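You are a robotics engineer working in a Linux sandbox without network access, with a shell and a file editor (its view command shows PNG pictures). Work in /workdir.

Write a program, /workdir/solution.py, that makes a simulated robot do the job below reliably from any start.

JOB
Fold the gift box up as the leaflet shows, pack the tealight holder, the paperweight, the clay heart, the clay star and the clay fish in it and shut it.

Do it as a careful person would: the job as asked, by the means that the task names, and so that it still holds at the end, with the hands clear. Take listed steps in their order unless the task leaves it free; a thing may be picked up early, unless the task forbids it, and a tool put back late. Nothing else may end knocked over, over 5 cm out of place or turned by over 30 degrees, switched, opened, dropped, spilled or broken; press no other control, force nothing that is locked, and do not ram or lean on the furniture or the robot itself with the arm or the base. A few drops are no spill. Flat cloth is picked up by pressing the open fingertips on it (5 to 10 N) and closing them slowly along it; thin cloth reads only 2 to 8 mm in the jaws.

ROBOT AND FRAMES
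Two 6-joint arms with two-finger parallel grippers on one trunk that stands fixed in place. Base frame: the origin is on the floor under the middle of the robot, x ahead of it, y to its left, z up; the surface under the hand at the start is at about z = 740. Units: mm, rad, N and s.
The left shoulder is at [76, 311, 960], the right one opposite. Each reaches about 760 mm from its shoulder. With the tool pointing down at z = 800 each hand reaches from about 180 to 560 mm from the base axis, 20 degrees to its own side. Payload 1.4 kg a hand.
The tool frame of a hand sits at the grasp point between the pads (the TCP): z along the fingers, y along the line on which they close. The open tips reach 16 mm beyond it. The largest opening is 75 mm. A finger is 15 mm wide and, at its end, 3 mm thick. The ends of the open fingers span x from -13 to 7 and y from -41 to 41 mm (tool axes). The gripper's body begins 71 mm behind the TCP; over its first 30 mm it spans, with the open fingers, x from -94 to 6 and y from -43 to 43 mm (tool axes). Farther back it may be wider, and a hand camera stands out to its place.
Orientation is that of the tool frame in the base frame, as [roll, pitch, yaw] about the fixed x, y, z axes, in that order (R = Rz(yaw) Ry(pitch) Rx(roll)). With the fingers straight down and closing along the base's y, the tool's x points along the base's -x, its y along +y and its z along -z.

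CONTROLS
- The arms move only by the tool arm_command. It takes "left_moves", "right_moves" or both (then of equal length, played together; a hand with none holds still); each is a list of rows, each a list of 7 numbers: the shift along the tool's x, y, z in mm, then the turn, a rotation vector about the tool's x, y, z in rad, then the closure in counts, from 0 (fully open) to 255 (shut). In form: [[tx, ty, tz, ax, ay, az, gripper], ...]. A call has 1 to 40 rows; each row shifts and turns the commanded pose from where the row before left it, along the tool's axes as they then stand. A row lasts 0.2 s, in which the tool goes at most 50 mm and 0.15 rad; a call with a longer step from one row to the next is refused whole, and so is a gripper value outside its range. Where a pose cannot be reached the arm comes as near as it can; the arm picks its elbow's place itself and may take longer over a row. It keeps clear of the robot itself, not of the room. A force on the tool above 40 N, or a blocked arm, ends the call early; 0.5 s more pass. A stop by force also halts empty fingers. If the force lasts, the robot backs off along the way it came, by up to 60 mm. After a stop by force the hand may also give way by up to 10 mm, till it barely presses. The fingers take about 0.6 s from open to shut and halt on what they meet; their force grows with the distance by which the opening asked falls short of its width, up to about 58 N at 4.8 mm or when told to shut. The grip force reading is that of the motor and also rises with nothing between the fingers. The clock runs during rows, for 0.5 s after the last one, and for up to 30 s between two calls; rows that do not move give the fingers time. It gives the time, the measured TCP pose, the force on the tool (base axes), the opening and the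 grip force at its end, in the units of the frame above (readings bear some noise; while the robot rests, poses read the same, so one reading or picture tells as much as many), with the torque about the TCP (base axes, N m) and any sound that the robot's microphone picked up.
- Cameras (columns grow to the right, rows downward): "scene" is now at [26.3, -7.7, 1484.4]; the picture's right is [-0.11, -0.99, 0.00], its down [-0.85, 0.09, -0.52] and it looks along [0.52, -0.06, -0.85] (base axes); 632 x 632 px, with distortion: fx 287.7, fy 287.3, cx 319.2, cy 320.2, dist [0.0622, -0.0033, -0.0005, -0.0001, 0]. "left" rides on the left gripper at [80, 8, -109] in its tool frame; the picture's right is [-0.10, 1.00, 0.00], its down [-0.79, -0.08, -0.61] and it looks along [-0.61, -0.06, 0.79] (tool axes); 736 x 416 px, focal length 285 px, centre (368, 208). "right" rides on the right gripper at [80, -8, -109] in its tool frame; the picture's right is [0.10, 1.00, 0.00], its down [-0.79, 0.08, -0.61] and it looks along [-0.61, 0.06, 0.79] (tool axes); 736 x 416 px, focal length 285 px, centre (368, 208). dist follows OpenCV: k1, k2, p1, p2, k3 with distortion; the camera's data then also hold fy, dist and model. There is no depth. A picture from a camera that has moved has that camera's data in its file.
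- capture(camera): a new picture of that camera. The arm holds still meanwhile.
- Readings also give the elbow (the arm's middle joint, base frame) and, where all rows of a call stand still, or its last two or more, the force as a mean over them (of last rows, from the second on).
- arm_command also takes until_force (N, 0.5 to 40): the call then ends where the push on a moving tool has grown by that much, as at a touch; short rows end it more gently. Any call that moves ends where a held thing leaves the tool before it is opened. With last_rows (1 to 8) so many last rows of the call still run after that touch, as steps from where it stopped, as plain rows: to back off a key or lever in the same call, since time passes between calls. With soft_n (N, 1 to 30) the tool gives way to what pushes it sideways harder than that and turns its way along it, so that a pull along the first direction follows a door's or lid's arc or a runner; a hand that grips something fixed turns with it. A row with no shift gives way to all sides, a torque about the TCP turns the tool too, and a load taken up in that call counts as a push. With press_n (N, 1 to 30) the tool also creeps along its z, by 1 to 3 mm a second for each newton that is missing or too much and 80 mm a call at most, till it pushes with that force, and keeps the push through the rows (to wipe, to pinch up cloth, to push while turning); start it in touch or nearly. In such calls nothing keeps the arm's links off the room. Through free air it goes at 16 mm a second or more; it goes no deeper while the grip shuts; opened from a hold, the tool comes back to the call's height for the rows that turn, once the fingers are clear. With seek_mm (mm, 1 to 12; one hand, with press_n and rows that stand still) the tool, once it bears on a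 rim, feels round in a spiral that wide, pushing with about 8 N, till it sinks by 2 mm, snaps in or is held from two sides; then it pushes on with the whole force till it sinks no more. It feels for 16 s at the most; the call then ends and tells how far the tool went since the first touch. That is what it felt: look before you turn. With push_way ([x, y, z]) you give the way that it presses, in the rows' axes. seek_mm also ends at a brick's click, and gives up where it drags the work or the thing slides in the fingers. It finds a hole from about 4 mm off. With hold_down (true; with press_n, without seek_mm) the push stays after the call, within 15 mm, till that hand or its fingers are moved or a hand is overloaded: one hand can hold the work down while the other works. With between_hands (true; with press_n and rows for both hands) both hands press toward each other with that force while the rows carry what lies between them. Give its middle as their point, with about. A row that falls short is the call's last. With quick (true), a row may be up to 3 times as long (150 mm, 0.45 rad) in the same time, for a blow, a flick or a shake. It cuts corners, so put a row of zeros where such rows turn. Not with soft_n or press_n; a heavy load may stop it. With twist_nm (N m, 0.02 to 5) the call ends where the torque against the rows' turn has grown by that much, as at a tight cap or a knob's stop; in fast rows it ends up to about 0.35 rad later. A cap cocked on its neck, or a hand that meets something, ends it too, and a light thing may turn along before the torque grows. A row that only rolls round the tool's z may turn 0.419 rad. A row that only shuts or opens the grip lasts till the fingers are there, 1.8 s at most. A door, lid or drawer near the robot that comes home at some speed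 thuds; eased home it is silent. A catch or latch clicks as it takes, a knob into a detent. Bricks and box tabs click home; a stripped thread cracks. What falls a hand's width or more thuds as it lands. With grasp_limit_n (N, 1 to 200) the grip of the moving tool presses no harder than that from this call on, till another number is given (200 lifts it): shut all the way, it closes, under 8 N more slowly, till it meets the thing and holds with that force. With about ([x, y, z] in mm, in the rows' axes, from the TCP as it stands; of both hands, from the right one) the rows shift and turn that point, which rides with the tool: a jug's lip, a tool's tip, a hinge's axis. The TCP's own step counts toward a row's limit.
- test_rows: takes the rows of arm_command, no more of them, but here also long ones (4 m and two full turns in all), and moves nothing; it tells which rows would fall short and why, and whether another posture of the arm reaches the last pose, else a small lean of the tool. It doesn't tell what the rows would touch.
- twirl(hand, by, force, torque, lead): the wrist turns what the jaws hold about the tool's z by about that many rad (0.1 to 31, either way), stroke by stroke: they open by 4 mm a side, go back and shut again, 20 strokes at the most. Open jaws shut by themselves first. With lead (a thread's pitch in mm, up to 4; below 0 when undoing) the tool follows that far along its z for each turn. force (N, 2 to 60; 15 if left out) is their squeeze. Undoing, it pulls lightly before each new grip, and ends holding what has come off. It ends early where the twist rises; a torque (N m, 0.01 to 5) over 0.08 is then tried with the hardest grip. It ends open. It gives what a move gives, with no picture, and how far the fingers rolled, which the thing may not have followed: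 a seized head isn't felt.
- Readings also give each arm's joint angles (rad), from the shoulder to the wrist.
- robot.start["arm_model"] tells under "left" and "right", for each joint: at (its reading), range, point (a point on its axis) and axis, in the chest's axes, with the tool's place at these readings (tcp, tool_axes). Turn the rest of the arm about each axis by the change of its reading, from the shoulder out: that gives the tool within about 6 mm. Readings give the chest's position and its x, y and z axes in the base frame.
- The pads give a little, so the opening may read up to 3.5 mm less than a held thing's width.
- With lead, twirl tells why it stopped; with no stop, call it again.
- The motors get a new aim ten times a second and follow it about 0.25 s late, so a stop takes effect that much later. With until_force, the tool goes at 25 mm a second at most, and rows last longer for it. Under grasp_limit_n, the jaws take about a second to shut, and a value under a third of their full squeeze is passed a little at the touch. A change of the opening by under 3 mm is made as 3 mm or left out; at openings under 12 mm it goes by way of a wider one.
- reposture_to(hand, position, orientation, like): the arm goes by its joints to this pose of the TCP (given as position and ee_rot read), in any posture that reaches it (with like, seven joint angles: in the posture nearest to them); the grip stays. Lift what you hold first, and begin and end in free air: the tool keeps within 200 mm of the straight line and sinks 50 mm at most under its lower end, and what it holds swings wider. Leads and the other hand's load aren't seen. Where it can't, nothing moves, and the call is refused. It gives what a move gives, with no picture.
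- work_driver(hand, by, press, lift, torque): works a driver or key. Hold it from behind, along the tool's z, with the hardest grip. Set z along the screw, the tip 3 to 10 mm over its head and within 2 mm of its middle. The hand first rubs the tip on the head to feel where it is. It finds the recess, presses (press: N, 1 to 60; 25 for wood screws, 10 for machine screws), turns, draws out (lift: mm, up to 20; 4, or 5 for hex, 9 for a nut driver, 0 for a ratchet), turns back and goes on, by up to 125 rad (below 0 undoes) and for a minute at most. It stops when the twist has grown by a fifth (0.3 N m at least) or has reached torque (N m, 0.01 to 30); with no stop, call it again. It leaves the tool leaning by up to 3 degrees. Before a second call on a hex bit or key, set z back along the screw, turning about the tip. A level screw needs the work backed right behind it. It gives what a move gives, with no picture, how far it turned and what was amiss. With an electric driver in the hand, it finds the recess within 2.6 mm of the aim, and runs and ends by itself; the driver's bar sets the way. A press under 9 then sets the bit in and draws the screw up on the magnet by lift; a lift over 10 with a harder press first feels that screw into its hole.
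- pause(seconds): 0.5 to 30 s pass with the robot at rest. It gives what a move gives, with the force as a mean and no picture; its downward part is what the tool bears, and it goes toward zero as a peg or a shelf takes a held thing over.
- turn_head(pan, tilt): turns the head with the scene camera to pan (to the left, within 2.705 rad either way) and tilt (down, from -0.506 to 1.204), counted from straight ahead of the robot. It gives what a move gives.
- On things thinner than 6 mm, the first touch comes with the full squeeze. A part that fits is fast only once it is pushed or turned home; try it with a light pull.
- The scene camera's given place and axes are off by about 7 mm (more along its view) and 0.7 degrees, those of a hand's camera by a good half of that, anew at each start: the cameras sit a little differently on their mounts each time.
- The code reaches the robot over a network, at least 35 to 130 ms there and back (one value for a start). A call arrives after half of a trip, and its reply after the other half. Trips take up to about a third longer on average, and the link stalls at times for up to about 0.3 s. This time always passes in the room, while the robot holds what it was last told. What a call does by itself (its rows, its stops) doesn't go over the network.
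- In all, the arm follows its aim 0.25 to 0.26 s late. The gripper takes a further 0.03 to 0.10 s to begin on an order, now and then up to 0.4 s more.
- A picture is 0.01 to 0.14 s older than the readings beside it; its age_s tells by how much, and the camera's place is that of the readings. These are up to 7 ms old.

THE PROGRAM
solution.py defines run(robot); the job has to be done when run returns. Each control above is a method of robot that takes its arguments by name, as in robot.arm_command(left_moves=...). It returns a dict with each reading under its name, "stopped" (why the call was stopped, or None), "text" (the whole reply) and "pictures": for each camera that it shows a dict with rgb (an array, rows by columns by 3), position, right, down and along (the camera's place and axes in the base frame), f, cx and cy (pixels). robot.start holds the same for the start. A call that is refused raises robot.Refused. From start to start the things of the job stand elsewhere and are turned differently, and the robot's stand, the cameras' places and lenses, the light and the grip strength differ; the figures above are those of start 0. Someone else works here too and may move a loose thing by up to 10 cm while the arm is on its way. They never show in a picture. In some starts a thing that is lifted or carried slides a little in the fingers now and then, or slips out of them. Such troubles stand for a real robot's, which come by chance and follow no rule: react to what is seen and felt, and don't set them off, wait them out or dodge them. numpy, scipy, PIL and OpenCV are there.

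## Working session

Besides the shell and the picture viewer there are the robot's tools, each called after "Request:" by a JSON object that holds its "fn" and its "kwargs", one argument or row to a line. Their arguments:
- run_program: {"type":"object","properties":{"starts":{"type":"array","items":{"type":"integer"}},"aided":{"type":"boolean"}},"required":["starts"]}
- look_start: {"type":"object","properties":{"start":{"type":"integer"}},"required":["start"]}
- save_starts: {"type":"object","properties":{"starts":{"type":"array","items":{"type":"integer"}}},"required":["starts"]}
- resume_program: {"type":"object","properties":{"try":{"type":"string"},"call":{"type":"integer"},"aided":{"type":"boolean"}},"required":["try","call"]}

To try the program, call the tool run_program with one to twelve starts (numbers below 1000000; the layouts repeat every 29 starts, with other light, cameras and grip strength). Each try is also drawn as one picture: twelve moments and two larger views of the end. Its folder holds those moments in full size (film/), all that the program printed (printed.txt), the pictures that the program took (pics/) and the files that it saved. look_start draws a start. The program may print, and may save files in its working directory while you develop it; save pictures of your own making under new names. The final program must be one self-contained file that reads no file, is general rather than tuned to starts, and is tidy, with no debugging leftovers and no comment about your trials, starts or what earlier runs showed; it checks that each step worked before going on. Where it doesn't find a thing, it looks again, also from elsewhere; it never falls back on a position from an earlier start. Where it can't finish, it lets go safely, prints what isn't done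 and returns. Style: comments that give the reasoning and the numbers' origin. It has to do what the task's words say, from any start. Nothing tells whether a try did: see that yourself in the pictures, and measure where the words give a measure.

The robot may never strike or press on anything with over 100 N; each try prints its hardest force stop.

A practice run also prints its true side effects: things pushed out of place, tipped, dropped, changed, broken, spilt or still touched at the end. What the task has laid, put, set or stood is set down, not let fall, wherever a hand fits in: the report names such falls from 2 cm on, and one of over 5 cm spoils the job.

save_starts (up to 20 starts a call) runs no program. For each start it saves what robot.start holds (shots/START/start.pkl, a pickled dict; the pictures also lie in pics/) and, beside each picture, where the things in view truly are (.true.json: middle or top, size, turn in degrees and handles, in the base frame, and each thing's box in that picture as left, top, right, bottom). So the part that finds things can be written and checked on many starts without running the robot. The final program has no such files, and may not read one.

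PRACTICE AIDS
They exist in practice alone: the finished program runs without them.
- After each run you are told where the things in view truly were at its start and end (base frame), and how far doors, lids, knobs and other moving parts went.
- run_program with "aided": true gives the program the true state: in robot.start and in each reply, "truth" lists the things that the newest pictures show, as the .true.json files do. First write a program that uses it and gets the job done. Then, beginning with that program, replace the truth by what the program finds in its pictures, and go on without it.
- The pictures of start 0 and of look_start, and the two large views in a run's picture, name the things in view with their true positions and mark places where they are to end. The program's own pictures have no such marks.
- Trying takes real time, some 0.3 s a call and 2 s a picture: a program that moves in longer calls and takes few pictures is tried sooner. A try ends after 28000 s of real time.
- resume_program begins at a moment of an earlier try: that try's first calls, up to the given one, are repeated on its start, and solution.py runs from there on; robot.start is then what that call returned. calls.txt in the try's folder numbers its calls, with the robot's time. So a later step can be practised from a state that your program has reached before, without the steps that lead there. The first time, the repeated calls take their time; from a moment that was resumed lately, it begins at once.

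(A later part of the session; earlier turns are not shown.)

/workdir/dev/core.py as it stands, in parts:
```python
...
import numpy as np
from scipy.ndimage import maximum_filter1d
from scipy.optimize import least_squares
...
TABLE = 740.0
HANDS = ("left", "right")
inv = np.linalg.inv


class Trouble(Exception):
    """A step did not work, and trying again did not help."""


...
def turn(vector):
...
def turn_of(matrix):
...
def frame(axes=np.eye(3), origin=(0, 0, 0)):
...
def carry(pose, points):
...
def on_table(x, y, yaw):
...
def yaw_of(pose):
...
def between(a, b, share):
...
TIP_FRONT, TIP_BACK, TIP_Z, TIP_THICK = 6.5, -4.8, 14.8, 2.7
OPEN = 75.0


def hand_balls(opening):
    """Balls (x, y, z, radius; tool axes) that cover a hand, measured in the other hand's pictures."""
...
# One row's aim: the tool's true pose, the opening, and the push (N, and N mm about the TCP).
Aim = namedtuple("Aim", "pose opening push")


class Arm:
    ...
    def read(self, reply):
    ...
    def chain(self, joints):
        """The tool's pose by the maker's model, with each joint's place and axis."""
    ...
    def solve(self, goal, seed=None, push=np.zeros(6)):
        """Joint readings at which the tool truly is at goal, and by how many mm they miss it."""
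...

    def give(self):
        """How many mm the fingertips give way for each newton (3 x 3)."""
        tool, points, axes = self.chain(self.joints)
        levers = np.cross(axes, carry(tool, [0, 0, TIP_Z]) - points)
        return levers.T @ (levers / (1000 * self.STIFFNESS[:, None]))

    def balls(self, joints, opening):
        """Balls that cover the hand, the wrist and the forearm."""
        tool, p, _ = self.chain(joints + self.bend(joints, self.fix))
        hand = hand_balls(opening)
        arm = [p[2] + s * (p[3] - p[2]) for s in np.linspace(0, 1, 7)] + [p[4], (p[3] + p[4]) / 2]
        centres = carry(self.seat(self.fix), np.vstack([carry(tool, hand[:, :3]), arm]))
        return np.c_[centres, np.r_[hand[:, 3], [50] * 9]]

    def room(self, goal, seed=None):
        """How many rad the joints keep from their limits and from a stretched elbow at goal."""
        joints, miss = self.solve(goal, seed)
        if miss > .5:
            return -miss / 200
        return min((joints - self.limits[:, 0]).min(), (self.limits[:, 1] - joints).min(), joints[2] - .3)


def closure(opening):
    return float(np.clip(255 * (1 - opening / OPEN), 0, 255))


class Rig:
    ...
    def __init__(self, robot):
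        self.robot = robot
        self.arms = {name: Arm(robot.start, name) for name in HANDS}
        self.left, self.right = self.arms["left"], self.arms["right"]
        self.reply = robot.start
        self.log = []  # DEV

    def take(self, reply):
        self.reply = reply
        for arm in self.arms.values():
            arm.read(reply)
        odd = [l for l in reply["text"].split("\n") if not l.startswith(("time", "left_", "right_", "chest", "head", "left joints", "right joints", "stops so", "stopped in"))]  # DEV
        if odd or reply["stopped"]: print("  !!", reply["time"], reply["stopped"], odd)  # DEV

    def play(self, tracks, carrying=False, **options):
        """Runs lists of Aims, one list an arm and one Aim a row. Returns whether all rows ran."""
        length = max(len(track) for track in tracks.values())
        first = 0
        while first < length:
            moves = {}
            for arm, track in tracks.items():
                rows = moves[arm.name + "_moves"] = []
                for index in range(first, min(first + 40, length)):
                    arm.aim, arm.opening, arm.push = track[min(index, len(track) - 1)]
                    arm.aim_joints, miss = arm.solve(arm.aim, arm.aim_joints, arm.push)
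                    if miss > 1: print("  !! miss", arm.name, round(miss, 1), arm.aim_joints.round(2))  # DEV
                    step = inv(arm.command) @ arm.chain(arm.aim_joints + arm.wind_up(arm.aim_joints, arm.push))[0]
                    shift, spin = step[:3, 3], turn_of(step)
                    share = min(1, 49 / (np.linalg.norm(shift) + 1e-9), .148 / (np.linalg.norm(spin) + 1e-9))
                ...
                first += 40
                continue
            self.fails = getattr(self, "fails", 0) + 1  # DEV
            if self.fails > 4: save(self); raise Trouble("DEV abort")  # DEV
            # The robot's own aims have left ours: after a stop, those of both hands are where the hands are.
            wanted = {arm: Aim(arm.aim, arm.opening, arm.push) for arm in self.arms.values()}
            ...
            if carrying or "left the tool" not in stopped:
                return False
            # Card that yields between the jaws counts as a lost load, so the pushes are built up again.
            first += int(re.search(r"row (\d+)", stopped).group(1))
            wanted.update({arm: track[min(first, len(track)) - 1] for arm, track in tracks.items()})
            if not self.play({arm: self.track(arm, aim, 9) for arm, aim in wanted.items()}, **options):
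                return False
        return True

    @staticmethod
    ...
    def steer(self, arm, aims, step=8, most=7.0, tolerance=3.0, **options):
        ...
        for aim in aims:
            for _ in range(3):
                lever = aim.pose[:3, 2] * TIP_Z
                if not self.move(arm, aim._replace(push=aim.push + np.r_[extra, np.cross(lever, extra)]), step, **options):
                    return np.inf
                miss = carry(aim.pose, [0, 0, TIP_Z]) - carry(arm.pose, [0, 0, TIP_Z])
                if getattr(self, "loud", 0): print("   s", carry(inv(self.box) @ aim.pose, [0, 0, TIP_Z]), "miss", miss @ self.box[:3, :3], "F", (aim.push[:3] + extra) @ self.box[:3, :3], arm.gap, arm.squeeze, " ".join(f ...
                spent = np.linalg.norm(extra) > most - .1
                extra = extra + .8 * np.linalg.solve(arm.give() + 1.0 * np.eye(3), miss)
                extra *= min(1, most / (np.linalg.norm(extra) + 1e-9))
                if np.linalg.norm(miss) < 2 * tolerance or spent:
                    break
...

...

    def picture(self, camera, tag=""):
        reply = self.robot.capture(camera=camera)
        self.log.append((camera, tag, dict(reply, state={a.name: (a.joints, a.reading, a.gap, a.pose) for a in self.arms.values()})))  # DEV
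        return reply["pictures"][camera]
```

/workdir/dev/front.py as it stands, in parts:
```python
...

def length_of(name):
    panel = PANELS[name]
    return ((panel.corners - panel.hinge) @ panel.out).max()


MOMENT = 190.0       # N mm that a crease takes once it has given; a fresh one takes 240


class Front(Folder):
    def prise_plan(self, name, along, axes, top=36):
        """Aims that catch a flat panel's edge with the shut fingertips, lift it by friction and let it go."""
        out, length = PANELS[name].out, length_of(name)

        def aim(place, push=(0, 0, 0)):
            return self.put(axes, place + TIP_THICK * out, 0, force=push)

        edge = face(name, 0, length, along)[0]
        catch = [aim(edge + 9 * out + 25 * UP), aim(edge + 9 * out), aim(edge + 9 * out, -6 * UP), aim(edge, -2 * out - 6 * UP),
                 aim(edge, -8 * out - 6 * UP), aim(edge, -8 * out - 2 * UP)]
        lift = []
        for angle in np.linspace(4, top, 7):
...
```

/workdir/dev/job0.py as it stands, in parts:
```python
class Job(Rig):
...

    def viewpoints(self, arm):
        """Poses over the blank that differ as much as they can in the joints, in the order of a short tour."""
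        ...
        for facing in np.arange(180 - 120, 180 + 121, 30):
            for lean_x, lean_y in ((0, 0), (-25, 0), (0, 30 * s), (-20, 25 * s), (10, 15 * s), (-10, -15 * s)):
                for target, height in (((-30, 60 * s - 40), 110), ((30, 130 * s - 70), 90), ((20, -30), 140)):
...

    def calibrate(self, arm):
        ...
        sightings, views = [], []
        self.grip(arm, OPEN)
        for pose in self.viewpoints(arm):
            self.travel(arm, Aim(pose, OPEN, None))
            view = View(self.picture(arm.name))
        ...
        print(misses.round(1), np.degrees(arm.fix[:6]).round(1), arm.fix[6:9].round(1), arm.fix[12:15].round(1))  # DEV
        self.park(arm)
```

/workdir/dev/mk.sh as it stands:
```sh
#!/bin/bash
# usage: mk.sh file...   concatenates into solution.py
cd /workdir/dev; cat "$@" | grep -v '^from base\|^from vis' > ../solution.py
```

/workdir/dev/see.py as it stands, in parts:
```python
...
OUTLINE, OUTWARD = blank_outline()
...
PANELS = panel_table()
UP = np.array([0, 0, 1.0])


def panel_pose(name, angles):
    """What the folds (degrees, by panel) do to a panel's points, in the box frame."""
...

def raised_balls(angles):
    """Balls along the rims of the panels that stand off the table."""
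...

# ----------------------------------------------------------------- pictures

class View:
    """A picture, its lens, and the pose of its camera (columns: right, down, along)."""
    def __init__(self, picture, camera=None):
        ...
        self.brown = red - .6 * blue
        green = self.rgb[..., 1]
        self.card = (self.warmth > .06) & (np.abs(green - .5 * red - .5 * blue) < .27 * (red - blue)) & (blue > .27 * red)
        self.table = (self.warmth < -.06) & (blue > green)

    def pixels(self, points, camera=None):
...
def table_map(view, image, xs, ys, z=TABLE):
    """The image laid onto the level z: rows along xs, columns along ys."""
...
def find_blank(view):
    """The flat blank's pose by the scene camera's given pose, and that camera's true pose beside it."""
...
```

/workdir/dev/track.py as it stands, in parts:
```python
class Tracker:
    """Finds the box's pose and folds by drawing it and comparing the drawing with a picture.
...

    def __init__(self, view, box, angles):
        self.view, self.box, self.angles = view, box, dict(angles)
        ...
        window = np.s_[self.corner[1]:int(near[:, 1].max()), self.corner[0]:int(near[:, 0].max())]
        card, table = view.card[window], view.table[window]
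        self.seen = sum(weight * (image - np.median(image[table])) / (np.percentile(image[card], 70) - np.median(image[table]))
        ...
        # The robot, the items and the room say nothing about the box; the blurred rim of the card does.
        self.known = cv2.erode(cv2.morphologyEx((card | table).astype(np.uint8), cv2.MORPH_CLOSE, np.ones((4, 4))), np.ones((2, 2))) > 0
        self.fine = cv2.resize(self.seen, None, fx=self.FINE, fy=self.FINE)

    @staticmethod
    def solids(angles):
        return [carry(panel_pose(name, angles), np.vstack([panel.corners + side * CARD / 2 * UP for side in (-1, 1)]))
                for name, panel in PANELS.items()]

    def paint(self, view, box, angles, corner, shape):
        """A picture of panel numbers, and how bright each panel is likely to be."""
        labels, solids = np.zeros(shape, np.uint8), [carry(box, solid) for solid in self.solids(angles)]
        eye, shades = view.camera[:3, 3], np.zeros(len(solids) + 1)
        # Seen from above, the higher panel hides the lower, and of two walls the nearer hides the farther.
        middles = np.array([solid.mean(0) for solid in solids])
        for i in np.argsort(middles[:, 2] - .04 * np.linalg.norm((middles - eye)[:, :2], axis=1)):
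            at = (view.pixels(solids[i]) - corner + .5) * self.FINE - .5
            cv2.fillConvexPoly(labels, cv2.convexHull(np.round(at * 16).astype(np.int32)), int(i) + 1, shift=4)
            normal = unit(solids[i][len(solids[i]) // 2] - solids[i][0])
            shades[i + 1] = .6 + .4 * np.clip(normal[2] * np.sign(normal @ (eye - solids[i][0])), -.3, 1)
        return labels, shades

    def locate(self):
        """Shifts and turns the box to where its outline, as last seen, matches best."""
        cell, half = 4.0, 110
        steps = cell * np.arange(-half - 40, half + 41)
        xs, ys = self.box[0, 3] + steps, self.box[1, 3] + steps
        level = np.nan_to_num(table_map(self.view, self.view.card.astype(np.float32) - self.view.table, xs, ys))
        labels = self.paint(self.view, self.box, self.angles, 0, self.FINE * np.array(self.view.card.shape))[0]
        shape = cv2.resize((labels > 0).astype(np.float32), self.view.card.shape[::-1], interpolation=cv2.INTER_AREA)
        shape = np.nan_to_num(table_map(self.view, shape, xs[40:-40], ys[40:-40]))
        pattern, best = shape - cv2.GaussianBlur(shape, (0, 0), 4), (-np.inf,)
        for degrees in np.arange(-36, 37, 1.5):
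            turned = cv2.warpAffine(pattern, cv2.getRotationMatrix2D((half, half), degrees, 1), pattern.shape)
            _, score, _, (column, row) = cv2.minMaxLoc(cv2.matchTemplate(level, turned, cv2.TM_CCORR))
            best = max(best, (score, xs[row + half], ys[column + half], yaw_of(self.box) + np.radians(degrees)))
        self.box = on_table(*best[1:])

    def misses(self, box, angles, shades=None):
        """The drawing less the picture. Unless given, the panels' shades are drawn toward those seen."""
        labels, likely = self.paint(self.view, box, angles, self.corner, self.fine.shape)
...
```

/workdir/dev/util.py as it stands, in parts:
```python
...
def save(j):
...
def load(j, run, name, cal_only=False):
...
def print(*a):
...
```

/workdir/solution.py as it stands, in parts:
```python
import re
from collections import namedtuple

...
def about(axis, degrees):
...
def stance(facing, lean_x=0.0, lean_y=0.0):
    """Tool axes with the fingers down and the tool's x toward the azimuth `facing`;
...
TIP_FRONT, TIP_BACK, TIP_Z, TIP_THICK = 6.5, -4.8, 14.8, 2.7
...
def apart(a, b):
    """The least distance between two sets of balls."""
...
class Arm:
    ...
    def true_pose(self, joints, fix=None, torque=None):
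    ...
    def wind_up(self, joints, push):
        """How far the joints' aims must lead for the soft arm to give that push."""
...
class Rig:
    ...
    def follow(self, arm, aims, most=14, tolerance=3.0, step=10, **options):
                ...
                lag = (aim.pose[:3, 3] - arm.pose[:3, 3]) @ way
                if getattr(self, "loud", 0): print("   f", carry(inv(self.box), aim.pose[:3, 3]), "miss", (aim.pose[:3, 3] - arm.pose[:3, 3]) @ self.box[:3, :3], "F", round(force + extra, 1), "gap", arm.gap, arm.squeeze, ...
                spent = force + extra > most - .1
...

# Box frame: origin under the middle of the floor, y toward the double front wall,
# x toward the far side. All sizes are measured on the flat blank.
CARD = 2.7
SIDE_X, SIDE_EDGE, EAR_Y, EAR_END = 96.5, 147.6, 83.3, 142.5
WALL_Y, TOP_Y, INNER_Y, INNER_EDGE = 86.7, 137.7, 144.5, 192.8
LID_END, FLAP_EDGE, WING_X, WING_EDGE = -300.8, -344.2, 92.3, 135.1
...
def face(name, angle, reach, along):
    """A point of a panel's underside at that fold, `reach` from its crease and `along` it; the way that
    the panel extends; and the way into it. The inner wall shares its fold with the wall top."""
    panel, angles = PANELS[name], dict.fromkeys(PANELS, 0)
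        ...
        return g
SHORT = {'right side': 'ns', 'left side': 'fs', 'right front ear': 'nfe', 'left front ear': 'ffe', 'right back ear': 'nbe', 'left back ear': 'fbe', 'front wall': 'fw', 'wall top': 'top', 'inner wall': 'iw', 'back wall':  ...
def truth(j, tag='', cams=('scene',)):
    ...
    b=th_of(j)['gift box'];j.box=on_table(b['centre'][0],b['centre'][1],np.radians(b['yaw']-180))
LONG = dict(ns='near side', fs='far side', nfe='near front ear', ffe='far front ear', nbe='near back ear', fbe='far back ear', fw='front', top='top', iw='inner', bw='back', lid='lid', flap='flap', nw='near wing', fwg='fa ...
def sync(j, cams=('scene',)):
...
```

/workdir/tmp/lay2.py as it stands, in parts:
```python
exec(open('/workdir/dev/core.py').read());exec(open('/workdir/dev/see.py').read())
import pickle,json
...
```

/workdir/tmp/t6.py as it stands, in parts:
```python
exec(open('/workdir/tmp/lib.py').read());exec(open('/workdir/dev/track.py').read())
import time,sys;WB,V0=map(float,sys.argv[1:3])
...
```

```bash
cd /workdir && mkdir -p src
python3 - <<'EOF'
s=open('/workdir/dev/core.py').read()
s=s.replace("from scipy.ndimage import maximum_filter1d","from scipy.ndimage import maximum_filter1d, minimum_filter1d")
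s=s.replace('"""A step did not work, and trying again did not help."""','"""A step cannot be done or did not go as planned."""')
s=s.replace("inv = np.linalg.inv\n","UP = np.array([0, 0, 1.0])\ninv, norm = np.linalg.inv, np.linalg.norm\n").replace("np.linalg.norm(","norm(")
s=s.replace('''Aim = namedtuple("Aim", "pose opening push")
''','''Aim = namedtuple("Aim", "pose opening push", defaults=(None, np.zeros(6)))
''')
a=s.index("    def give(self):");b=s.index("    def balls(self")
s=s[:a]+'''    def make_up(self, extra, aim, most):
        """The further push (N), at most `most`, that makes up what the fingertips miss of an aim."""
        tool, points, axes = self.chain(self.joints)
        levers = np.cross(axes, carry(tool, TIP) - points)
        give = levers.T @ (levers / (1000 * self.STIFFNESS[:, None]))      # mm a newton
        extra = extra + .8 * np.linalg.solve(give + np.eye(3), self.miss(aim))
        return extra * min(1, most / (norm(extra) + 1e-9))

    def miss(self, aim):
        return carry(aim.pose, TIP) - carry(self.pose, TIP)

'''+s[b:]
s=s.replace("OPEN = 75.0\n","TIP = np.array([1, 0, TIP_Z])\nOPEN = 75.0\n")
a=s.index("    def room(self");b=s.index("def closure")
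s=s[:a]+'''    def room(self, joints):
        """By how many mm a posture keeps off the joints' limits, a stretched elbow and the robot's own
        front. That front is at x = 157 up to z = 915, and the robot keeps even an open hand off it."""
        limits = min((joints - self.limits[:, 0]).min(), (self.limits[:, 1] - joints).min(), joints[2] - .3)
        hand = hand_balls(OPEN)
        x, _, z = carry(self.chain(joints)[0], hand[:, :3]).T - hand[:, 3]
        return min(100 * limits, np.maximum(x - 157, z - 915).min())


'''+s[b:]
s=s.replace("def closure(opening):",'''def pushing(aim, extra):
    """The Aim with a further push at the fingertips."""
    return aim._replace(push=aim.push + np.r_[extra, np.cross(aim.pose[:3, :3] @ TIP, extra)])


def closure(opening):''')
s=s.replace('''        """Runs lists of Aims, one list an arm and one Aim a row. Returns whether all rows ran."""''','''        """Runs lists of Aims, one list an arm and one Aim a row."""''')
s=s.replace('''            self.fails = getattr(self, "fails", 0) + 1  # DEV
            if self.fails > 4: save(self); raise Trouble("DEV abort")  # DEV
''','')
s=s.replace('''                return False
            # Card''','''                raise Trouble(stopped or "a pose was out of reach")
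            # Card''')
s=s.replace('''            if not self.play({arm: self.track(arm, aim, 9) for arm, aim in wanted.items()}, **options):
                return False
        return True
''','''            self.play({arm: self.track(arm, aim, 9) for arm, aim in wanted.items()}, **options)
''')
a=s.index("    @staticmethod\n    def track");b=s.index("    def picture(")
s=s[:a]+'''    @staticmethod
    def track(arm, goals, step=25.0):
        """Rows of at most `step` mm, and a third as many newtons, from the arm's aim through Aims."""
        rows, last = [], Aim(arm.aim, arm.opening, arm.push)
        for goal in goals if isinstance(goals, list) else [goals]:
            goal = goal._replace(opening=last.opening) if goal.opening is None else goal
            way = inv(last.pose) @ goal.pose
            count = int(np.ceil(max(.5, norm(way[:3, 3]) / step, norm(goal.push[:3] - last.push[:3]) / (step / 3),
                                    norm(turn_of(way)) / min(.13, step / 100))))
            rows += [Aim(between(last.pose, goal.pose, s), goal.opening, last.push + s * (goal.push - last.push))
                     for s in np.arange(1, count + 1) / count]
            last = goal
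        return rows

    def move(self, arm, goals, step=25.0, **options):
        self.play({arm: self.track(arm, goals, step)}, **options)

    def steer(self, arm, aims, most, step=8, **options):
        """Goes through pushing Aims. The card never resists quite as foreseen, so what the fingertips
        miss is made up by a further push of at most `most` N."""
        extra = np.zeros(3)
        for aim in aims:
            for _ in range(3):
                self.move(arm, pushing(aim, extra), step, **options)
                note(self, "steer", arm, aim, extra)  # DEV
                if norm(extra) > most - .1 or norm(arm.miss(aim)) < 6:
                    break
                extra = arm.make_up(extra, aim, most)
            else:
                continue
            extra = arm.make_up(extra, aim, most)

    def wait(self, seconds):
        self.take(self.robot.pause(seconds=seconds))

'''+s[b:]
s=s.replace('''            for _ in range(3):
                self.move(arm, pushing(aim, extra), step, **options)
                note(self, "steer", arm, aim, extra)  # DEV
                if norm(extra) > most - .1 or norm(arm.miss(aim)) < 6:
                    break
                extra = arm.make_up(extra, aim, most)
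            else:
                continue
            extra = arm.make_up(extra, aim, most)
''','''            for _ in range(3):
                self.move(arm, pushing(aim, extra), step, **options)
                note(self, "steer", arm, aim, extra)  # DEV
                spent, extra = norm(extra) > most - .1, arm.make_up(extra, aim, most)
                if spent or norm(arm.miss(aim)) < 6:
                    break
''')
s=s.replace('def picture(self, camera, tag=""):','def picture(self, camera):')
a=s.index("        self.log.append((camera");b=s.index("        return reply[\"pictures\"]")
s=s[:a]+"        keep(self, camera, reply)  # DEV\n"+s[b:]
s=s.replace("        self.log = []  # DEV\n","")
s=s.replace('if odd or reply["stopped"]: print(','if odd or reply["stopped"]: log(').replace('if miss > 1: print(','if miss > 1: log(')
open('/workdir/src/1core.py','w').write(s)

s=open('/workdir/dev/see.py').read().replace("np.linalg.norm(","norm(").replace("UP = np.array([0, 0, 1.0])\n","")
s=s.replace('''        green = self.rgb[..., 1]
        self.card = (self.warmth > .06) & (np.abs(green - .5 * red - .5 * blue) < .27 * (red - blue)) & (blue > .27 * red)
        self.table = (self.warmth < -.06) & (blue > green)
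''','''        # Colours are told apart beside the table's own, which takes the camera's colour cast out.
        green = self.rgb[..., 1]
        tint = np.log((self.rgb[..., ::2] + 6) / (green[..., None] + 6))
        cold = (self.warmth < -.06) & (blue > green)
        tint -= np.median(tint[cold], 0) if cold.sum() > 5000 else (-.15, .12)
        nearest = norm(tint[..., None, :] - np.array(list(TINTS.values())), axis=-1).argmin(-1)
        self.shows = {name: nearest == i for i, name in enumerate(TINTS)}
        self.shows["tealight holder"] &= green > .6 * np.median(green[self.shows["table"] | cold])      # not the black hands
        self.card, self.table = self.shows["card"], self.shows["table"]
''')
s=s.replace('''class View:''','''# The logarithms of red and of blue over green, less those of the table.
TINTS = {"table": (0, 0), "card": (.3, -.45), "clay fish": (-.2, .19), "tealight holder": (.18, -.19),
         "paperweight": (-.18, -.42), "clay heart": (.82, -.37), "clay star": (.25, -.8)}


class View:''')
s=s.replace('''def raised_balls(angles):''','''def length_of(name):
    panel = PANELS[name]
    return ((panel.corners - panel.hinge) @ panel.out).max()


def underside(name, reach, along=0.0, **angles):
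    """A point on a panel's outer face, `reach` from its crease and `along` it; the way that the panel
    extends; and the way into it. Panels that are not named lie flat."""
    panel, pose = PANELS[name], panel_pose(name, {**dict.fromkeys(PANELS, 0), **angles})
    point = panel.hinge * [1, 1, 0] + reach * panel.out + along * np.abs(np.cross(panel.out, UP))
    return carry(pose, point), pose[:3, :3] @ panel.out, pose[:3, 2]


def rims(angles):
    """Points every 12 mm along the rims of all panels."""
    corners = [carry(panel_pose(name, angles), panel.corners) for name, panel in PANELS.items()]
    return np.vstack([np.linspace(a, b, int(norm(b - a) / 12) + 2) for c in corners for a, b in zip(c, np.roll(c, 1, 0))])


def raised_balls(angles):''')
a=s.index("def raised_balls");b=s.index("# ----------------------------------------------------------------- pictures")
s=s[:a]+"\n".join(s[b:].split("\n"))
s+='''

class Table:
    """The table top and the leaflet that stands on it, from a scene picture of the flat blank."""

    XS, YS = np.arange(100, 1100, 3.0), np.arange(-900, 900, 3.0)

    def __init__(self, view, box):
        def mapped(mask):
            return (table_map(view, mask.astype(np.float32), self.XS, self.YS) > .5).astype(np.uint8)

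        blue = cv2.morphologyEx(mapped(view.table), cv2.MORPH_OPEN, np.ones((5, 5)))
        blank = np.zeros_like(blue)
        cv2.fillConvexPoly(blank, cv2.convexHull(self.cells(carry(box, OUTLINE + 6 * OUTWARD)).astype(np.int32)), 1)
        parts = cv2.connectedComponents(blue | blank)[1]
        own = (parts == parts[blank > 0][0]) & (blue > 0)
        self.rim = cv2.convexHull(cv2.findNonZero(own.astype(np.uint8)))
        top = cv2.fillConvexPoly(np.zeros_like(blue), self.rim, 1)
        # What hides the table beyond the blank's middle, and is wider than an item, is the leaflet.
        items = mapped(cv2.dilate(sum(view.shows[name] for name in ITEMS if name != "tealight holder").astype(np.uint8), np.ones((3, 3))))
        hidden = top & ~(blue | blank | items) & (self.XS > box[0, 3])[:, None]
        hidden = cv2.morphologyEx(hidden, cv2.MORPH_OPEN, np.ones((1, 30)))
        hidden &= cv2.dilate(cv2.morphologyEx(top & ~blue & ~blank, cv2.MORPH_OPEN, np.ones((25, 60))), np.ones((9, 9)))
        self.foot = minimum_filter1d(np.where(hidden.any(0), self.XS[hidden.argmax(0)], 2000), 21)

    def cells(self, points):
        return (np.asarray(points, float)[..., 1::-1] - [self.YS[0], self.XS[0]]) / 3

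    def inside(self, point):
        """How many mm a point lies within the table's edge."""
        return 3 * cv2.pointPolygonTest(self.rim, tuple(self.cells(point)), True)

    def before_leaflet(self, balls):
        """By how many mm balls stay short of the leaflet, which leans back by more than 1 in 5."""
        x, y, z, radius = balls.T
        return (np.interp(y, self.YS, self.foot) + .2 * (z - TABLE) - x - radius).min()


# The items' heights (mm) and areas (square mm), in the order of packing.
ITEMS = {"clay fish": (16, 1350), "tealight holder": (19, 2370), "paperweight": (18, 1880),
         "clay heart": (16, 1430), "clay star": (16, 1200)}
Item = namedtuple("Item", "middle footprint")


def find_item(view, name, allowed, level=TABLE):
    """An item's middle and footprint (points around that middle), or None. `allowed` tells where it can be.
    A picture shows an item's flanks too; its footprint is what its outline covers both low and high."""
    height, area = ITEMS[name]
    mask = cv2.morphologyEx(view.shows[name].astype(np.uint8), cv2.MORPH_OPEN, np.ones((3, 3)))
    mask = cv2.morphologyEx(mask, cv2.MORPH_CLOSE, np.ones((3, 3)))
    cv2.drawContours(mask, cv2.findContours(mask, cv2.RETR_EXTERNAL, cv2.CHAIN_APPROX_SIMPLE)[0], -1, 1, -1)
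    xs, ys = np.arange(120, 950, 1.5), np.arange(-750, 750, 1.5)
    low, high = (table_map(view, mask.astype(np.float32), xs, ys, level + share * height) > .5 for share in (.15, .85))
    count, parts, stats, middles = cv2.connectedComponentsWithStats((low & high).astype(np.uint8))
    found = []
    for i in range(1, count):
        middle = np.array([xs[0] + 1.5 * middles[i, 1], ys[0] + 1.5 * middles[i, 0], level])
        size = stats[i, 4] * 1.5 ** 2 / area
        if .35 < size < 1.6 and max(stats[i, 2:4]) * 1.5 < 85 and allowed(middle):
            rows, columns = np.nonzero(parts == i)
            found.append((abs(np.log(size)), i, Item(middle, np.c_[xs[rows], ys[columns]] - middle[:2])))
    return min(found)[2] if found else None
'''
t=open('/workdir/dev/track.py').read().replace("np.linalg.norm(","norm(")
a=t.index("    def __init__");b=t.index("        card, table = view.card")
t=t[:a]+'''    def __init__(self, view, box):
        self.view = view
        near = view.pixels(carry(box, [(x, y, z) for x in (-200, 200) for y in (-400, 250) for z in (0, 110)]))
        self.corner = np.maximum(near.min(0).astype(int), 0)
        window = np.s_[self.corner[1]:int(near[:, 1].max()), self.corner[0]:int(near[:, 0].max())]
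'''+t[b:]
t=t.replace('''        self.known = cv2.erode(cv2.morphologyEx((card | table).astype(np.uint8), cv2.MORPH_CLOSE, np.ones((4, 4))), np.ones((2, 2))) > 0
''','''        self.known = cv2.morphologyEx((card | table).astype(np.uint8), cv2.MORPH_CLOSE, np.ones((5, 5))) > 0
''')
t=t.replace("def paint(self, view, box, angles, corner, shape):","def paint(self, box, angles):")
t=t.replace("np.zeros(shape, np.uint8), [","np.zeros(self.fine.shape, np.uint8), [").replace("eye, shades = view.camera","eye, shades = self.view.camera").replace("(view.pixels(solids[i]) - corner + .5)","(self.view.pixels(solids[i]) - self.corner + .5)")
a=t.index("    def locate")
t=t[:a]+'''    def shrink(self, drawing):
        return cv2.resize(drawing.astype(np.float32), self.seen.shape[::-1], interpolation=cv2.INTER_AREA)

    def locate(self, box, angles):
        """The pose, within 160 mm and 36 degrees of the one given, at which the box's outline matches best."""
        half, steps = 110, 4.0 * np.arange(-150, 151)
        xs, ys = box[0, 3] + steps, box[1, 3] + steps
        level = np.nan_to_num(table_map(self.view, self.view.card.astype(np.float32) - self.view.table, xs, ys))
        shape, (column, row) = np.zeros(self.view.card.shape, np.float32), self.corner
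        shape[row:row + self.seen.shape[0], column:column + self.seen.shape[1]] = self.shrink(self.paint(box, angles)[0] > 0)
        shape = np.nan_to_num(table_map(self.view, shape, xs[40:-40], ys[40:-40]))
        pattern, best = shape - cv2.GaussianBlur(shape, (0, 0), 4), (-np.inf,)
        for degrees in np.arange(-36, 37, 1.5):
            turned = cv2.warpAffine(pattern, cv2.getRotationMatrix2D((half, half), degrees, 1), pattern.shape)
            _, score, _, (column, row) = cv2.minMaxLoc(cv2.matchTemplate(level, turned, cv2.TM_CCORR))
            best = max(best, (score, xs[row + half], ys[column + half], yaw_of(box) + np.radians(degrees)))
        return on_table(*best[1:])

    def misses(self, box, angles, shades=None):
        """The drawing less the picture. Unless given, the panels' shades are drawn toward those seen."""
        labels, likely = self.paint(box, angles)
        if shades is None:
            on = (labels > 0) & np.kron(self.known, np.ones((self.FINE,) * 2, bool))
            count, total = (np.bincount(labels[on], w, len(likely)) for w in (None, self.fine[on]))
            shades = np.clip((total + 300 * likely) / (count + 300), likely - .2, likely + .2) * (likely > 0)
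        drawing = self.shrink(shades.astype(np.float32)[labels])
        return (cv2.GaussianBlur(drawing, (0, 0), .95) - self.seen)[self.known], shades

    def cost(self, state):
        return np.log1p((self.misses(*state)[0] / .25) ** 2).sum()

    def misfit(self, box, angles):
        """The share of the picture on and around the box that contradicts the drawing."""
        around = cv2.dilate(self.shrink(self.paint(box, angles)[0] > 0), np.ones((9, 9)))[self.known] > .5
        return np.sum(np.abs(self.misses(box, angles)[0][around]) > .55) / (around.sum() + 200)

    def refine(self, box, angles, loose):
        """Fits the pose, and the angles of the loose panels, by Gauss-Newton steps."""
        def moved(x):
            return box @ frame(turn([0, 0, x[2] / 200]), [x[0], x[1], 0]), \\
                {**angles, **{name: angles[name] + 1.5 * d for name, d in zip(loose, x[3:])}}

        for _ in range(4):
            miss, shades = self.misses(box, angles)
            slope = np.array([self.misses(*moved(x), shades)[0] - self.misses(*moved(-x), shades)[0]
                              for x in np.eye(3 + len(loose))]) / 2
            weighted = slope / (1 + (miss / .25) ** 2)
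            step = np.linalg.solve(weighted @ slope.T + .01 * np.eye(len(slope)), -weighted @ miss)
            box, angles = moved(np.clip(step, -4, 4))
        return box, angles

    def fit(self, box, angles, guesses):
        """The pose and the folds that suit the picture best. Each guess gives the angles of some panels;
        the first and the last differ most."""
        folds = [{**angles, **guess} for guess in guesses]
        box, best = min(((self.locate(box, fold), fold) for fold in folds[::max(1, len(folds) - 1)]), key=self.cost)
        box = self.refine(box, best, [])[0]
        return self.refine(*min(((box, fold) for fold in folds), key=self.cost), list(guesses[0]))
'''
open('/workdir/src/2see.py','w').write(s+t)
EOF
cat > tmp/t8.py <<'EOF'
def note(*a):pass
for f in ('1core','2see'): exec(open(f'/workdir/src/{f}.py').read())
import pickle,glob,json
np.set_printoptions(precision=1,suppress=True,linewidth=200)
tiles=[];lay={}
for n in range(29):
    s=pickle.load(open(f'/workdir/shots/{n}/start.pkl','rb'));v=View(s['pictures']['scene'])
    T=json.load(open(glob.glob(f'/workdir/shots/{n}/pics/*scene.true.json')[0]));T={t['name']:t for t in (T if isinstance(T,list) else T['things'])}
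    f=find_blank(v)
    if not f: print(n,'no blank');continue
    v.camera=f[1];tb=Table(v,f[0]);out=[]
    for k in ITEMS:
        it=find_item(v,k,lambda m:tb.inside(m)>8 and tb.before_leaflet(np.r_[m,0][None])>-25)
        out.append('-' if not it and k not in T else 'MISS' if not it else 'FALSE' if k not in T else f"{norm(it.middle[:2]-T[k]['centre'][:2]):.0f}/{len(it.footprint)*2.25/ITEMS[k][1]:.1f}")
    e=[next((x for x in range(100,500) if tb.inside([x,y,0])>0),0) for y in (-200,200)]
    print(n,'edge',e,'foot',np.interp([-200,-100,0,100,200],tb.YS,tb.foot).astype(int),*out)
    im=np.nan_to_num(table_map(v,v.rgb,tb.XS,tb.YS)).astype(np.uint8).copy();cv2.polylines(im,[tb.rim],True,(255,0,0),2)
    for c,x in enumerate(tb.foot): cv2.circle(im,(c,int((x-100)/3)),1,(0,255,0))
    tiles.append(cv2.resize(im[:290,60:540],None,fx=.55,fy=.55))
while len(tiles)%5:tiles.append(tiles[0]*0)
cv2.imwrite('/workdir/tmp/m.png',np.vstack([np.hstack(tiles[i:i+5]) for i in range(0,len(tiles),5)])[...,::-1])
EOF
python3 tmp/t8.py
```

```text
0 edge [283, 277] foot [ 700  709  706  706 2000] 11/1.3 5/1.1 4/0.7 13/0.9 10/1.0
1 edge [239, 243] foot [2000 2000 2000  652  625] 21/0.6 8/1.1 6/0.7 12/0.9 MISS
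2 edge [182, 183] foot [2000  574  574  577  580] 10/1.2 9/1.1 10/0.8 13/0.9 8/0.9
3 edge [230, 225] foot [2000  664  649  649  646] MISS 9/1.0 7/0.8 17/0.4 14/0.9
4 no blank
5 edge [177, 181] foot [538 538 565 580 598] 5/1.2 10/1.0 11/0.8 7/0.9 3/0.9
6 edge [221, 223] foot [2000 2000 2000 2000 2000] 9/1.0 13/0.7 14/0.8 14/0.9 10/0.8
7 edge [226, 224] foot [2000  661  649  640  628] 15/0.8 6/1.0 6/0.8 14/0.8 14/0.9
8 edge [236, 236] foot [661 652 649 643 643] 10/1.4 10/1.0 9/0.7 10/0.9 10/0.8
9 edge [272, 272] foot [ 583  682  688 2000 2000] 16/1.3 14/1.1 MISS 17/1.0 15/0.9
10 no blank
11 edge [233, 236] foot [592 592 598 604 612] MISS 3/1.1 3/0.8 5/0.9 5/0.8
12 edge [185, 178] foot [565 568 565 565 548] 20/1.3 18/1.1 14/0.8 29/0.5 16/0.9
13 edge [235, 230] foot [622 622 625 634 640] MISS 8/1.0 7/0.8 5/0.9 5/1.0
14 edge [332, 332] foot [757 751 748 745 969] 21/0.7 8/1.0 9/0.7 16/0.7 MISS
15 edge [280, 278] foot [ 685  676  667  667 2000] 8/1.4 10/1.1 8/0.8 15/0.9 8/1.0
16 edge [279, 274] foot [679 667 655 643 643] 25/1.3 19/1.1 22/0.8 24/1.0 24/1.0
17 edge [228, 225] foot [2000 2000 2000 2000 2000] MISS 870/0.4 MISS 24/0.9 22/0.9
18 edge [227, 230] foot [565 565 595 601 604] 3/1.3 MISS 7/0.8 2/0.9 7/0.9
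19 edge [296, 296] foot [ 631 2000 2000 2000 2000] MISS 11/1.1 11/0.8 MISS MISS
20 edge [284, 284] foot [625 667 670 654 592] MISS 6/1.1 4/0.7 MISS 7/0.9
21 edge [230, 230] foot [2000  646  631  619  604] 6/1.2 4/1.0 5/0.8 5/0.8 -
22 edge [173, 173] foot [529 535 541 535 535] MISS 14/1.1 14/0.8 18/0.9 15/0.9
23 edge [280, 278] foot [ 622  643  637  637 2000] 10/1.4 8/0.6 5/0.7 9/0.9 10/0.8
24 edge [227, 227] foot [665 655 652 646 643] 10/1.3 12/1.0 14/0.7 8/0.9 11/0.8
25 edge [195, 199] foot [592 589 586 586 586] MISS 14/1.1 15/0.7 20/0.9 19/0.9
26 edge [230, 230] foot [565 565 622 628 634] 7/1.2 7/1.0 6/0.8 MISS MISS
27 edge [339, 338] foot [2000 2000 2000 2000 2000] 3/1.4 MISS MISS 4/0.8 MISS
28 edge [236, 236] foot [2000 2000  643  625  613] 1/1.2 1/1.1 1/0.8 4/1.0 4/0.7
```

View /workdir/tmp/m.png

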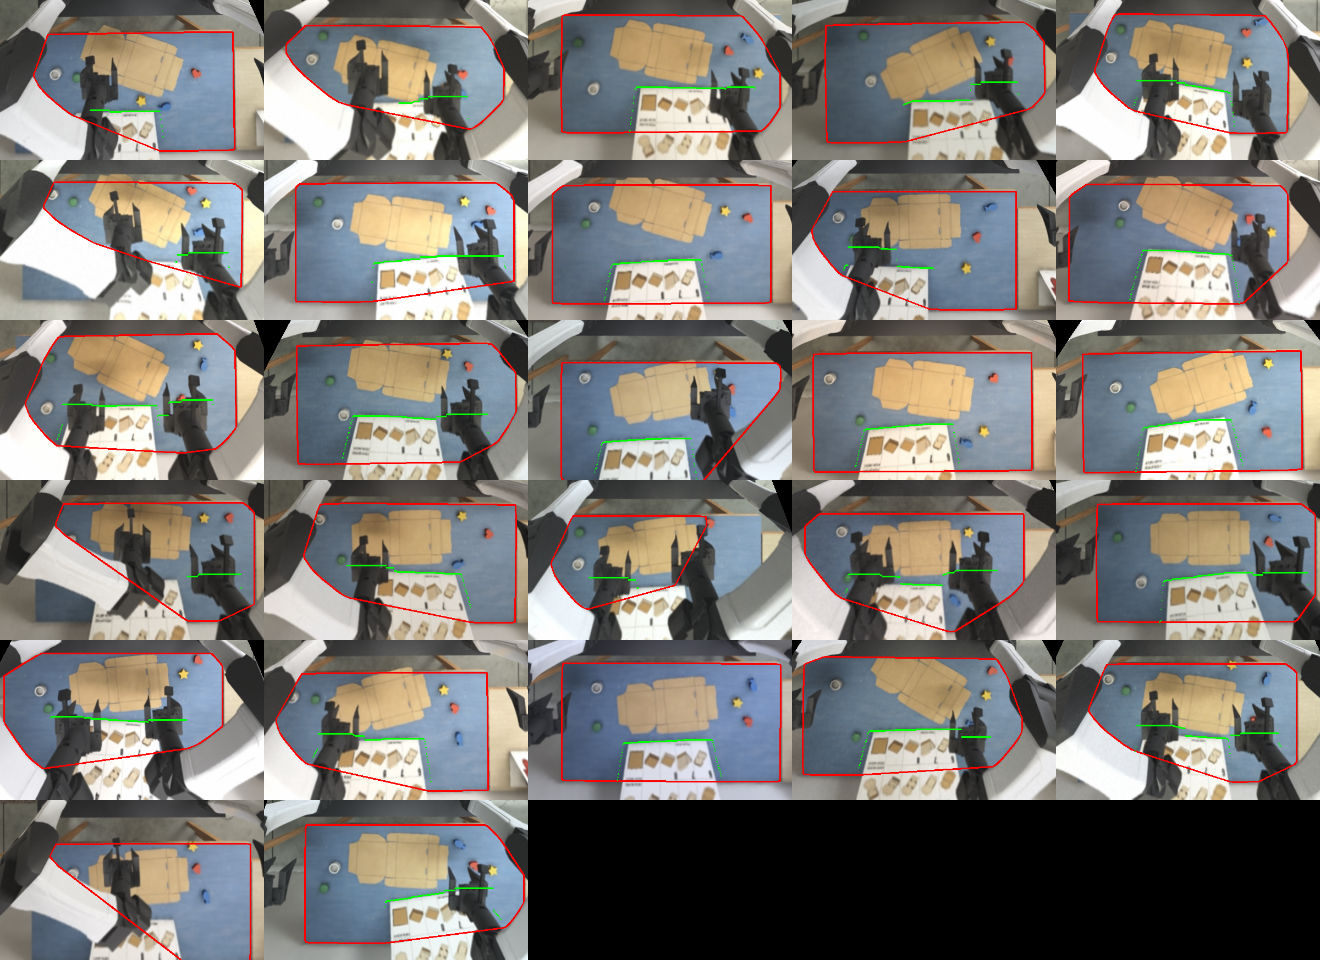

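```bash
cd /workdir && python3 - <<'EOF'
old=open('/workdir/dev/job0.py').read().replace("np.linalg.norm(","norm(")
vp=old[old.index("    def viewpoints"):]
vp=vp.replace('''                    if sight[2] < -.6 and pose[0, 3] > 250 and carry(pose, [-94, 0, -70])[0] < self.box[0, 3] + 150 \\
                            and arm.room(pose) > .2:
                        poses.append(pose)
                        joints.append(arm.solve(pose)[0])
''','''                    if sight[2] < -.6 and self.margin(arm, [Aim(pose, OPEN)]) > 22:
                        poses.append(pose)
                        joints.append(arm.solve(pose)[0])
''').replace("(-20, 25 * s)","(-20, 38 * s)").replace("        self.grip(arm, OPEN)\n","").replace("Aim(pose, OPEN, None)","Aim(pose, OPEN)").replace("print(","log(")
vp=vp.replace('''        self.park(arm)
''','''        self.park(arm)
        if np.sum(misses < 3) < 5:
            raise Trouble(f"the {arm.name} hand's camera does not make out the blank")
''')
s='''

# ------------------------------------------------- moving about and looking

def tip_of(axes, toward, opening):
    """The lowest corner (tool axes) of the fingertip that lies toward that direction."""
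    x = np.interp(axes[2, 0], [-.05, .05], [TIP_FRONT, TIP_BACK])
    return np.array([x, np.sign(axes[:, 1] @ toward) * opening / 2, TIP_Z])


def raised(aim, height):
    return Aim(frame(origin=height * UP) @ aim.pose, aim.opening)


def as_balls(points, radius):
    return np.c_[points, np.full(len(points), radius)]


# One way to do a step: the mm that it has to spare, how well it is liked, the arm, and its lists of Aims.
Plan = namedtuple("Plan", "margin score arm parts")


class Station(Rig):
    """Knows where the table, the box and the items are, and takes the hands among them."""

    def __init__(self, robot):
        super().__init__(robot)
        self.box, self.table, self.scene_camera = np.eye(4), None, None
        self.angles = dict.fromkeys(PANELS, 0.0)
        self.items = {}
        self.parked = set()

    def put(self, axes, place, opening=0.0, toward=(0, 0, 0), force=(0, 0, 0)):
        """The Aim that has one fingertip at a place, pushing with a force (all in the box frame)."""
        tip, turned = axes @ tip_of(axes, np.array(toward, float), opening), self.box[:3, :3]
        return Aim(self.box @ frame(axes, place - tip), opening, np.r_[turned @ force, turned @ np.cross(tip, force)])

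    def tip(self, arm, toward=(0, 0, 0)):
        """Where that fingertip is in the box frame."""
        pose = inv(self.box) @ arm.pose
        return carry(pose, tip_of(pose[:3, :3], np.array(toward, float), arm.gap))

    def card_balls(self):
        points = rims(self.angles)
        return as_balls(carry(self.box, points[points[:, 2] > 8]), 2)

    def margin(self, arm, aims):
        """The mm by which Aims keep clear of the arm's limits, of the robot's front and of the leaflet."""
        least, joints = np.inf, None
        for aim in aims:
            joints, miss = arm.solve(aim.pose, joints, aim.push)
            if miss > .5:
                return -10 - miss
            least = min(least, arm.room(joints), arm.room(joints + arm.wind_up(joints, aim.push)),
                        self.table.before_leaflet(arm.balls(joints, aim.opening)))
        return least

    def rate(self, arm, parts, dislike=0.0):
        """A Plan from lists of Aims. More than 20 mm to spare is no better than 20."""
        margin = self.margin(arm, [aim for part in parts for aim in part[:-1:3] + part[-1:]])
        return Plan(margin, min(margin, 20) - dislike, arm, parts)

    def swept(self, arm, aims):
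        balls, joints = [], None
        for aim in aims:
            joints = arm.solve(aim.pose, joints)[0]
            balls.append(arm.balls(joints, aim.opening))
        return np.vstack(balls)

    def route(self, arm, goal, loaded=False):
        """Rows to an Aim by way of the joints, which never meet a limit so. The shoulder lifts the hand
        and its load over the items (20 mm high) and over the card that stands."""
        first, last, card = arm.aim_joints, arm.solve(goal.pose)[0], self.card_balls()
        path = np.linspace(first, last, int(np.abs(last - first).max() / .08) + 2)
        load = np.array([(x, y, 8) for x in (-22, 22) for y in (-18, 18)] if loaded else np.zeros((0, 3)))

        def lifted(joints, lift):
            return np.clip(joints + [0, -lift, 0, lift, 0, 0], *(arm.limits + [.03, -.03]).T)

        def clear(joints):
            balls = np.vstack([arm.balls(joints, max(goal.opening, arm.opening)), as_balls(carry(arm.true_pose(joints), load), 9)])
            return (balls[:, 2] - balls[:, 3]).min() > TABLE + 28 and apart(balls, card) > 15

        def in_reach(joints):
            """Draws the hand back from the leaflet, or takes it out from the robot's front, by the elbow."""
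            for _ in range(12):
                way = int(self.table is not None and self.table.before_leaflet(arm.balls(joints, OPEN)) < 8) - int(arm.room(joints) < 2.5)
                if way == 0:
                    break
                joints = np.clip(joints + way * np.array([0, -.03, .05, -.02, 0, 0]), *(arm.limits + [.03, -.03]).T)
            return joints

        path = [first] + [in_reach(joints) for joints in path[1:-1]] + [last]
        lifts = maximum_filter1d([next((lift for lift in np.arange(0, .7, .025) if clear(lifted(joints, lift))), .7)
                                  for joints in path], 5)
        poses = [arm.true_pose(lifted(joints, lift)) for joints, lift in zip(path, lifts)]
        return self.track(arm, [Aim(poses[0])] + [Aim(pose, goal.opening) for pose in poses[1:] + [goal.pose]], 25 if loaded else 35)

    def travel(self, arm, goal, loaded=False):
        """Takes a hand through free air to an Aim."""
        self.parked.discard(arm)
        self.play({arm: self.route(arm, goal, loaded)}, carrying=loaded)
        note(self, "hover", arm, goal)  # DEV

    @staticmethod
    def rest(arm):
        """Up and out to the side, clear of the box and of the scene camera's view."""
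        return frame(stance(180 + 30 * arm.side), [290, 500 * arm.side, TABLE + 200])

    def park(self, *arms):
        arms = [arm for arm in arms or self.arms.values() if arm not in self.parked]
        if arms:
            self.play({arm: self.route(arm, Aim(self.rest(arm), arm.opening)) for arm in arms}, grasp_limit_n=200)
            self.parked.update(arms)

    def let_go(self, arm):
        """Eases a push off, then lifts the hand."""
        self.move(arm, [raised(Aim(arm.aim), height) for height in (4, 34)], 14)

    def retreat(self):
        """After a trouble: the hands open a little, back out along their fingers and go to rest.
        There they are given their poses anew, since rows only tell changes."""
        for arm in self.arms.values():
            opening = min(OPEN, arm.gap + 16) if arm.squeeze > 2 and arm.opening > 0 or 1 < arm.gap > arm.opening + 1 else arm.opening
            back = raised(Aim(arm.pose @ frame(origin=[0, 0, -25]), opening), 25)
            for aims in [] if arm in self.parked else [[Aim(arm.pose, opening)] * 4 + [back], None]:
                try:
                    self.move(arm, aims, 12) if aims else self.park(arm)
                except Trouble as trouble:
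                    print(f"While the {arm.name} hand backed out: {trouble}")
        for arm in self.arms.values():
            joints = arm.solve(self.rest(arm))[0]
            pose = arm.chain(joints)[0]
            try:
                self.take(self.robot.reposture_to(hand=arm.name, position=pose[:3, 3].tolist(), like=np.insert(joints, 2, 0).tolist(),
                                                  orientation=Rotation.from_matrix(pose[:3, :3]).as_euler("xyz").tolist()))
            except self.robot.Refused as refusal:
                print(f"The {arm.name} hand cannot go to rest: {refusal}")
                continue
            arm.command, arm.aim, arm.aim_joints, arm.push = pose, self.rest(arm), joints, np.zeros(6)
            self.parked.add(arm)

    def survey(self):
        """Finds the flat blank. The head then stays as it is, so the scene camera's pose stays known."""
        self.park()
        for pan, tilt in ((0, 1.0), (0, .85), (.25, 1.0), (-.25, 1.0)):
            self.take(self.robot.turn_head(pan=pan, tilt=tilt))
            view = View(self.picture("scene"))
            found = find_blank(view)
            if found:
                self.box, self.scene_camera = found
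                view.camera = self.scene_camera
                self.table = Table(view, self.box)
                self.spot_items(view)
                return
        raise Trouble("the flat blank is not in sight")

    def on_floor(self, point):
        return np.all(np.abs(carry(inv(self.box), point)[:2]) < [SIDE_X, WALL_Y])

    def find(self, view, name, near=None):
        """An item on the table or on the box's floor; with `near`, within 130 mm of that place."""
        def allowed(middle):
            return self.table.inside(middle) > -15 and self.table.before_leaflet(as_balls([middle], 0)) > -15 \\
                and (near is None or norm((middle - near)[:2]) < 130)

        item = find_item(view, name, allowed)
        return find_item(view, name, allowed, TABLE + CARD) if item and self.on_floor(item.middle) else item

    def spot_items(self, view):
        self.items = {name: item for name in ITEMS if (item := self.find(view, name))}

    def look(self, guesses=({},)):
        """Parks the hands and finds the box, the folds that the guesses name, and the items."""
        self.park()
        view = View(self.picture("scene"), self.scene_camera)
        for _ in range(3):
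            before, tracker = self.box, Tracker(view, self.box)
            self.box, angles = tracker.fit(self.box, self.angles, guesses)
            if norm((self.box - before)[:3, 3]) < 30:
                break
        self.angles = angles
        self.spot_items(view)
        seen(self, list(guesses[0]), tracker.misfit(self.box, angles))  # DEV

    def check_box(self):
        """Someone may have moved the box while the hands were on their way."""
        misfit = Tracker(View(self.picture("scene"), self.scene_camera), self.box).misfit(self.box, self.angles)
        log("   misfit", round(misfit, 3))  # DEV
        if misfit > .07:
            raise Trouble("the box is no longer where it was")

'''+vp
open('/workdir/src/3station.py','w').write(s)
EOF
cat > src/4pack.py <<'EOF'


# ------------------------------------------------------------------ the items

# Places on the box's floor. They keep within 79 mm of the middle across, for the lid's wings,
# and leave a lane at the front for the finger that holds the box down.
SLOTS = {"clay fish": (0, -33), "tealight holder": (-51, -42), "paperweight": (50, -42),
         "clay heart": (-50, 30), "clay star": (50, 30)}
GRIP = 20.0          # N; the items weigh about 1 N


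def width_of(item, facing):
    """The ends (mm from its middle) of what the pads meet of an item when the tool's x has that azimuth."""
    along, across = (item.footprint @ about("z", facing)[:2, :2]).T
    across = across[np.abs(along) < 9]
    return across.min() - 1, across.max() + 1


def item_balls(item):
    return as_balls(item.middle + np.c_[item.footprint[::9], np.full(len(item.footprint[::9]), 13)], 3)


class Packer(Station):
    def obstacles(self, name):
        return np.vstack([self.card_balls(), *(item_balls(item) for other, item in self.items.items() if other != name)])

    def grasps(self, name, arms):
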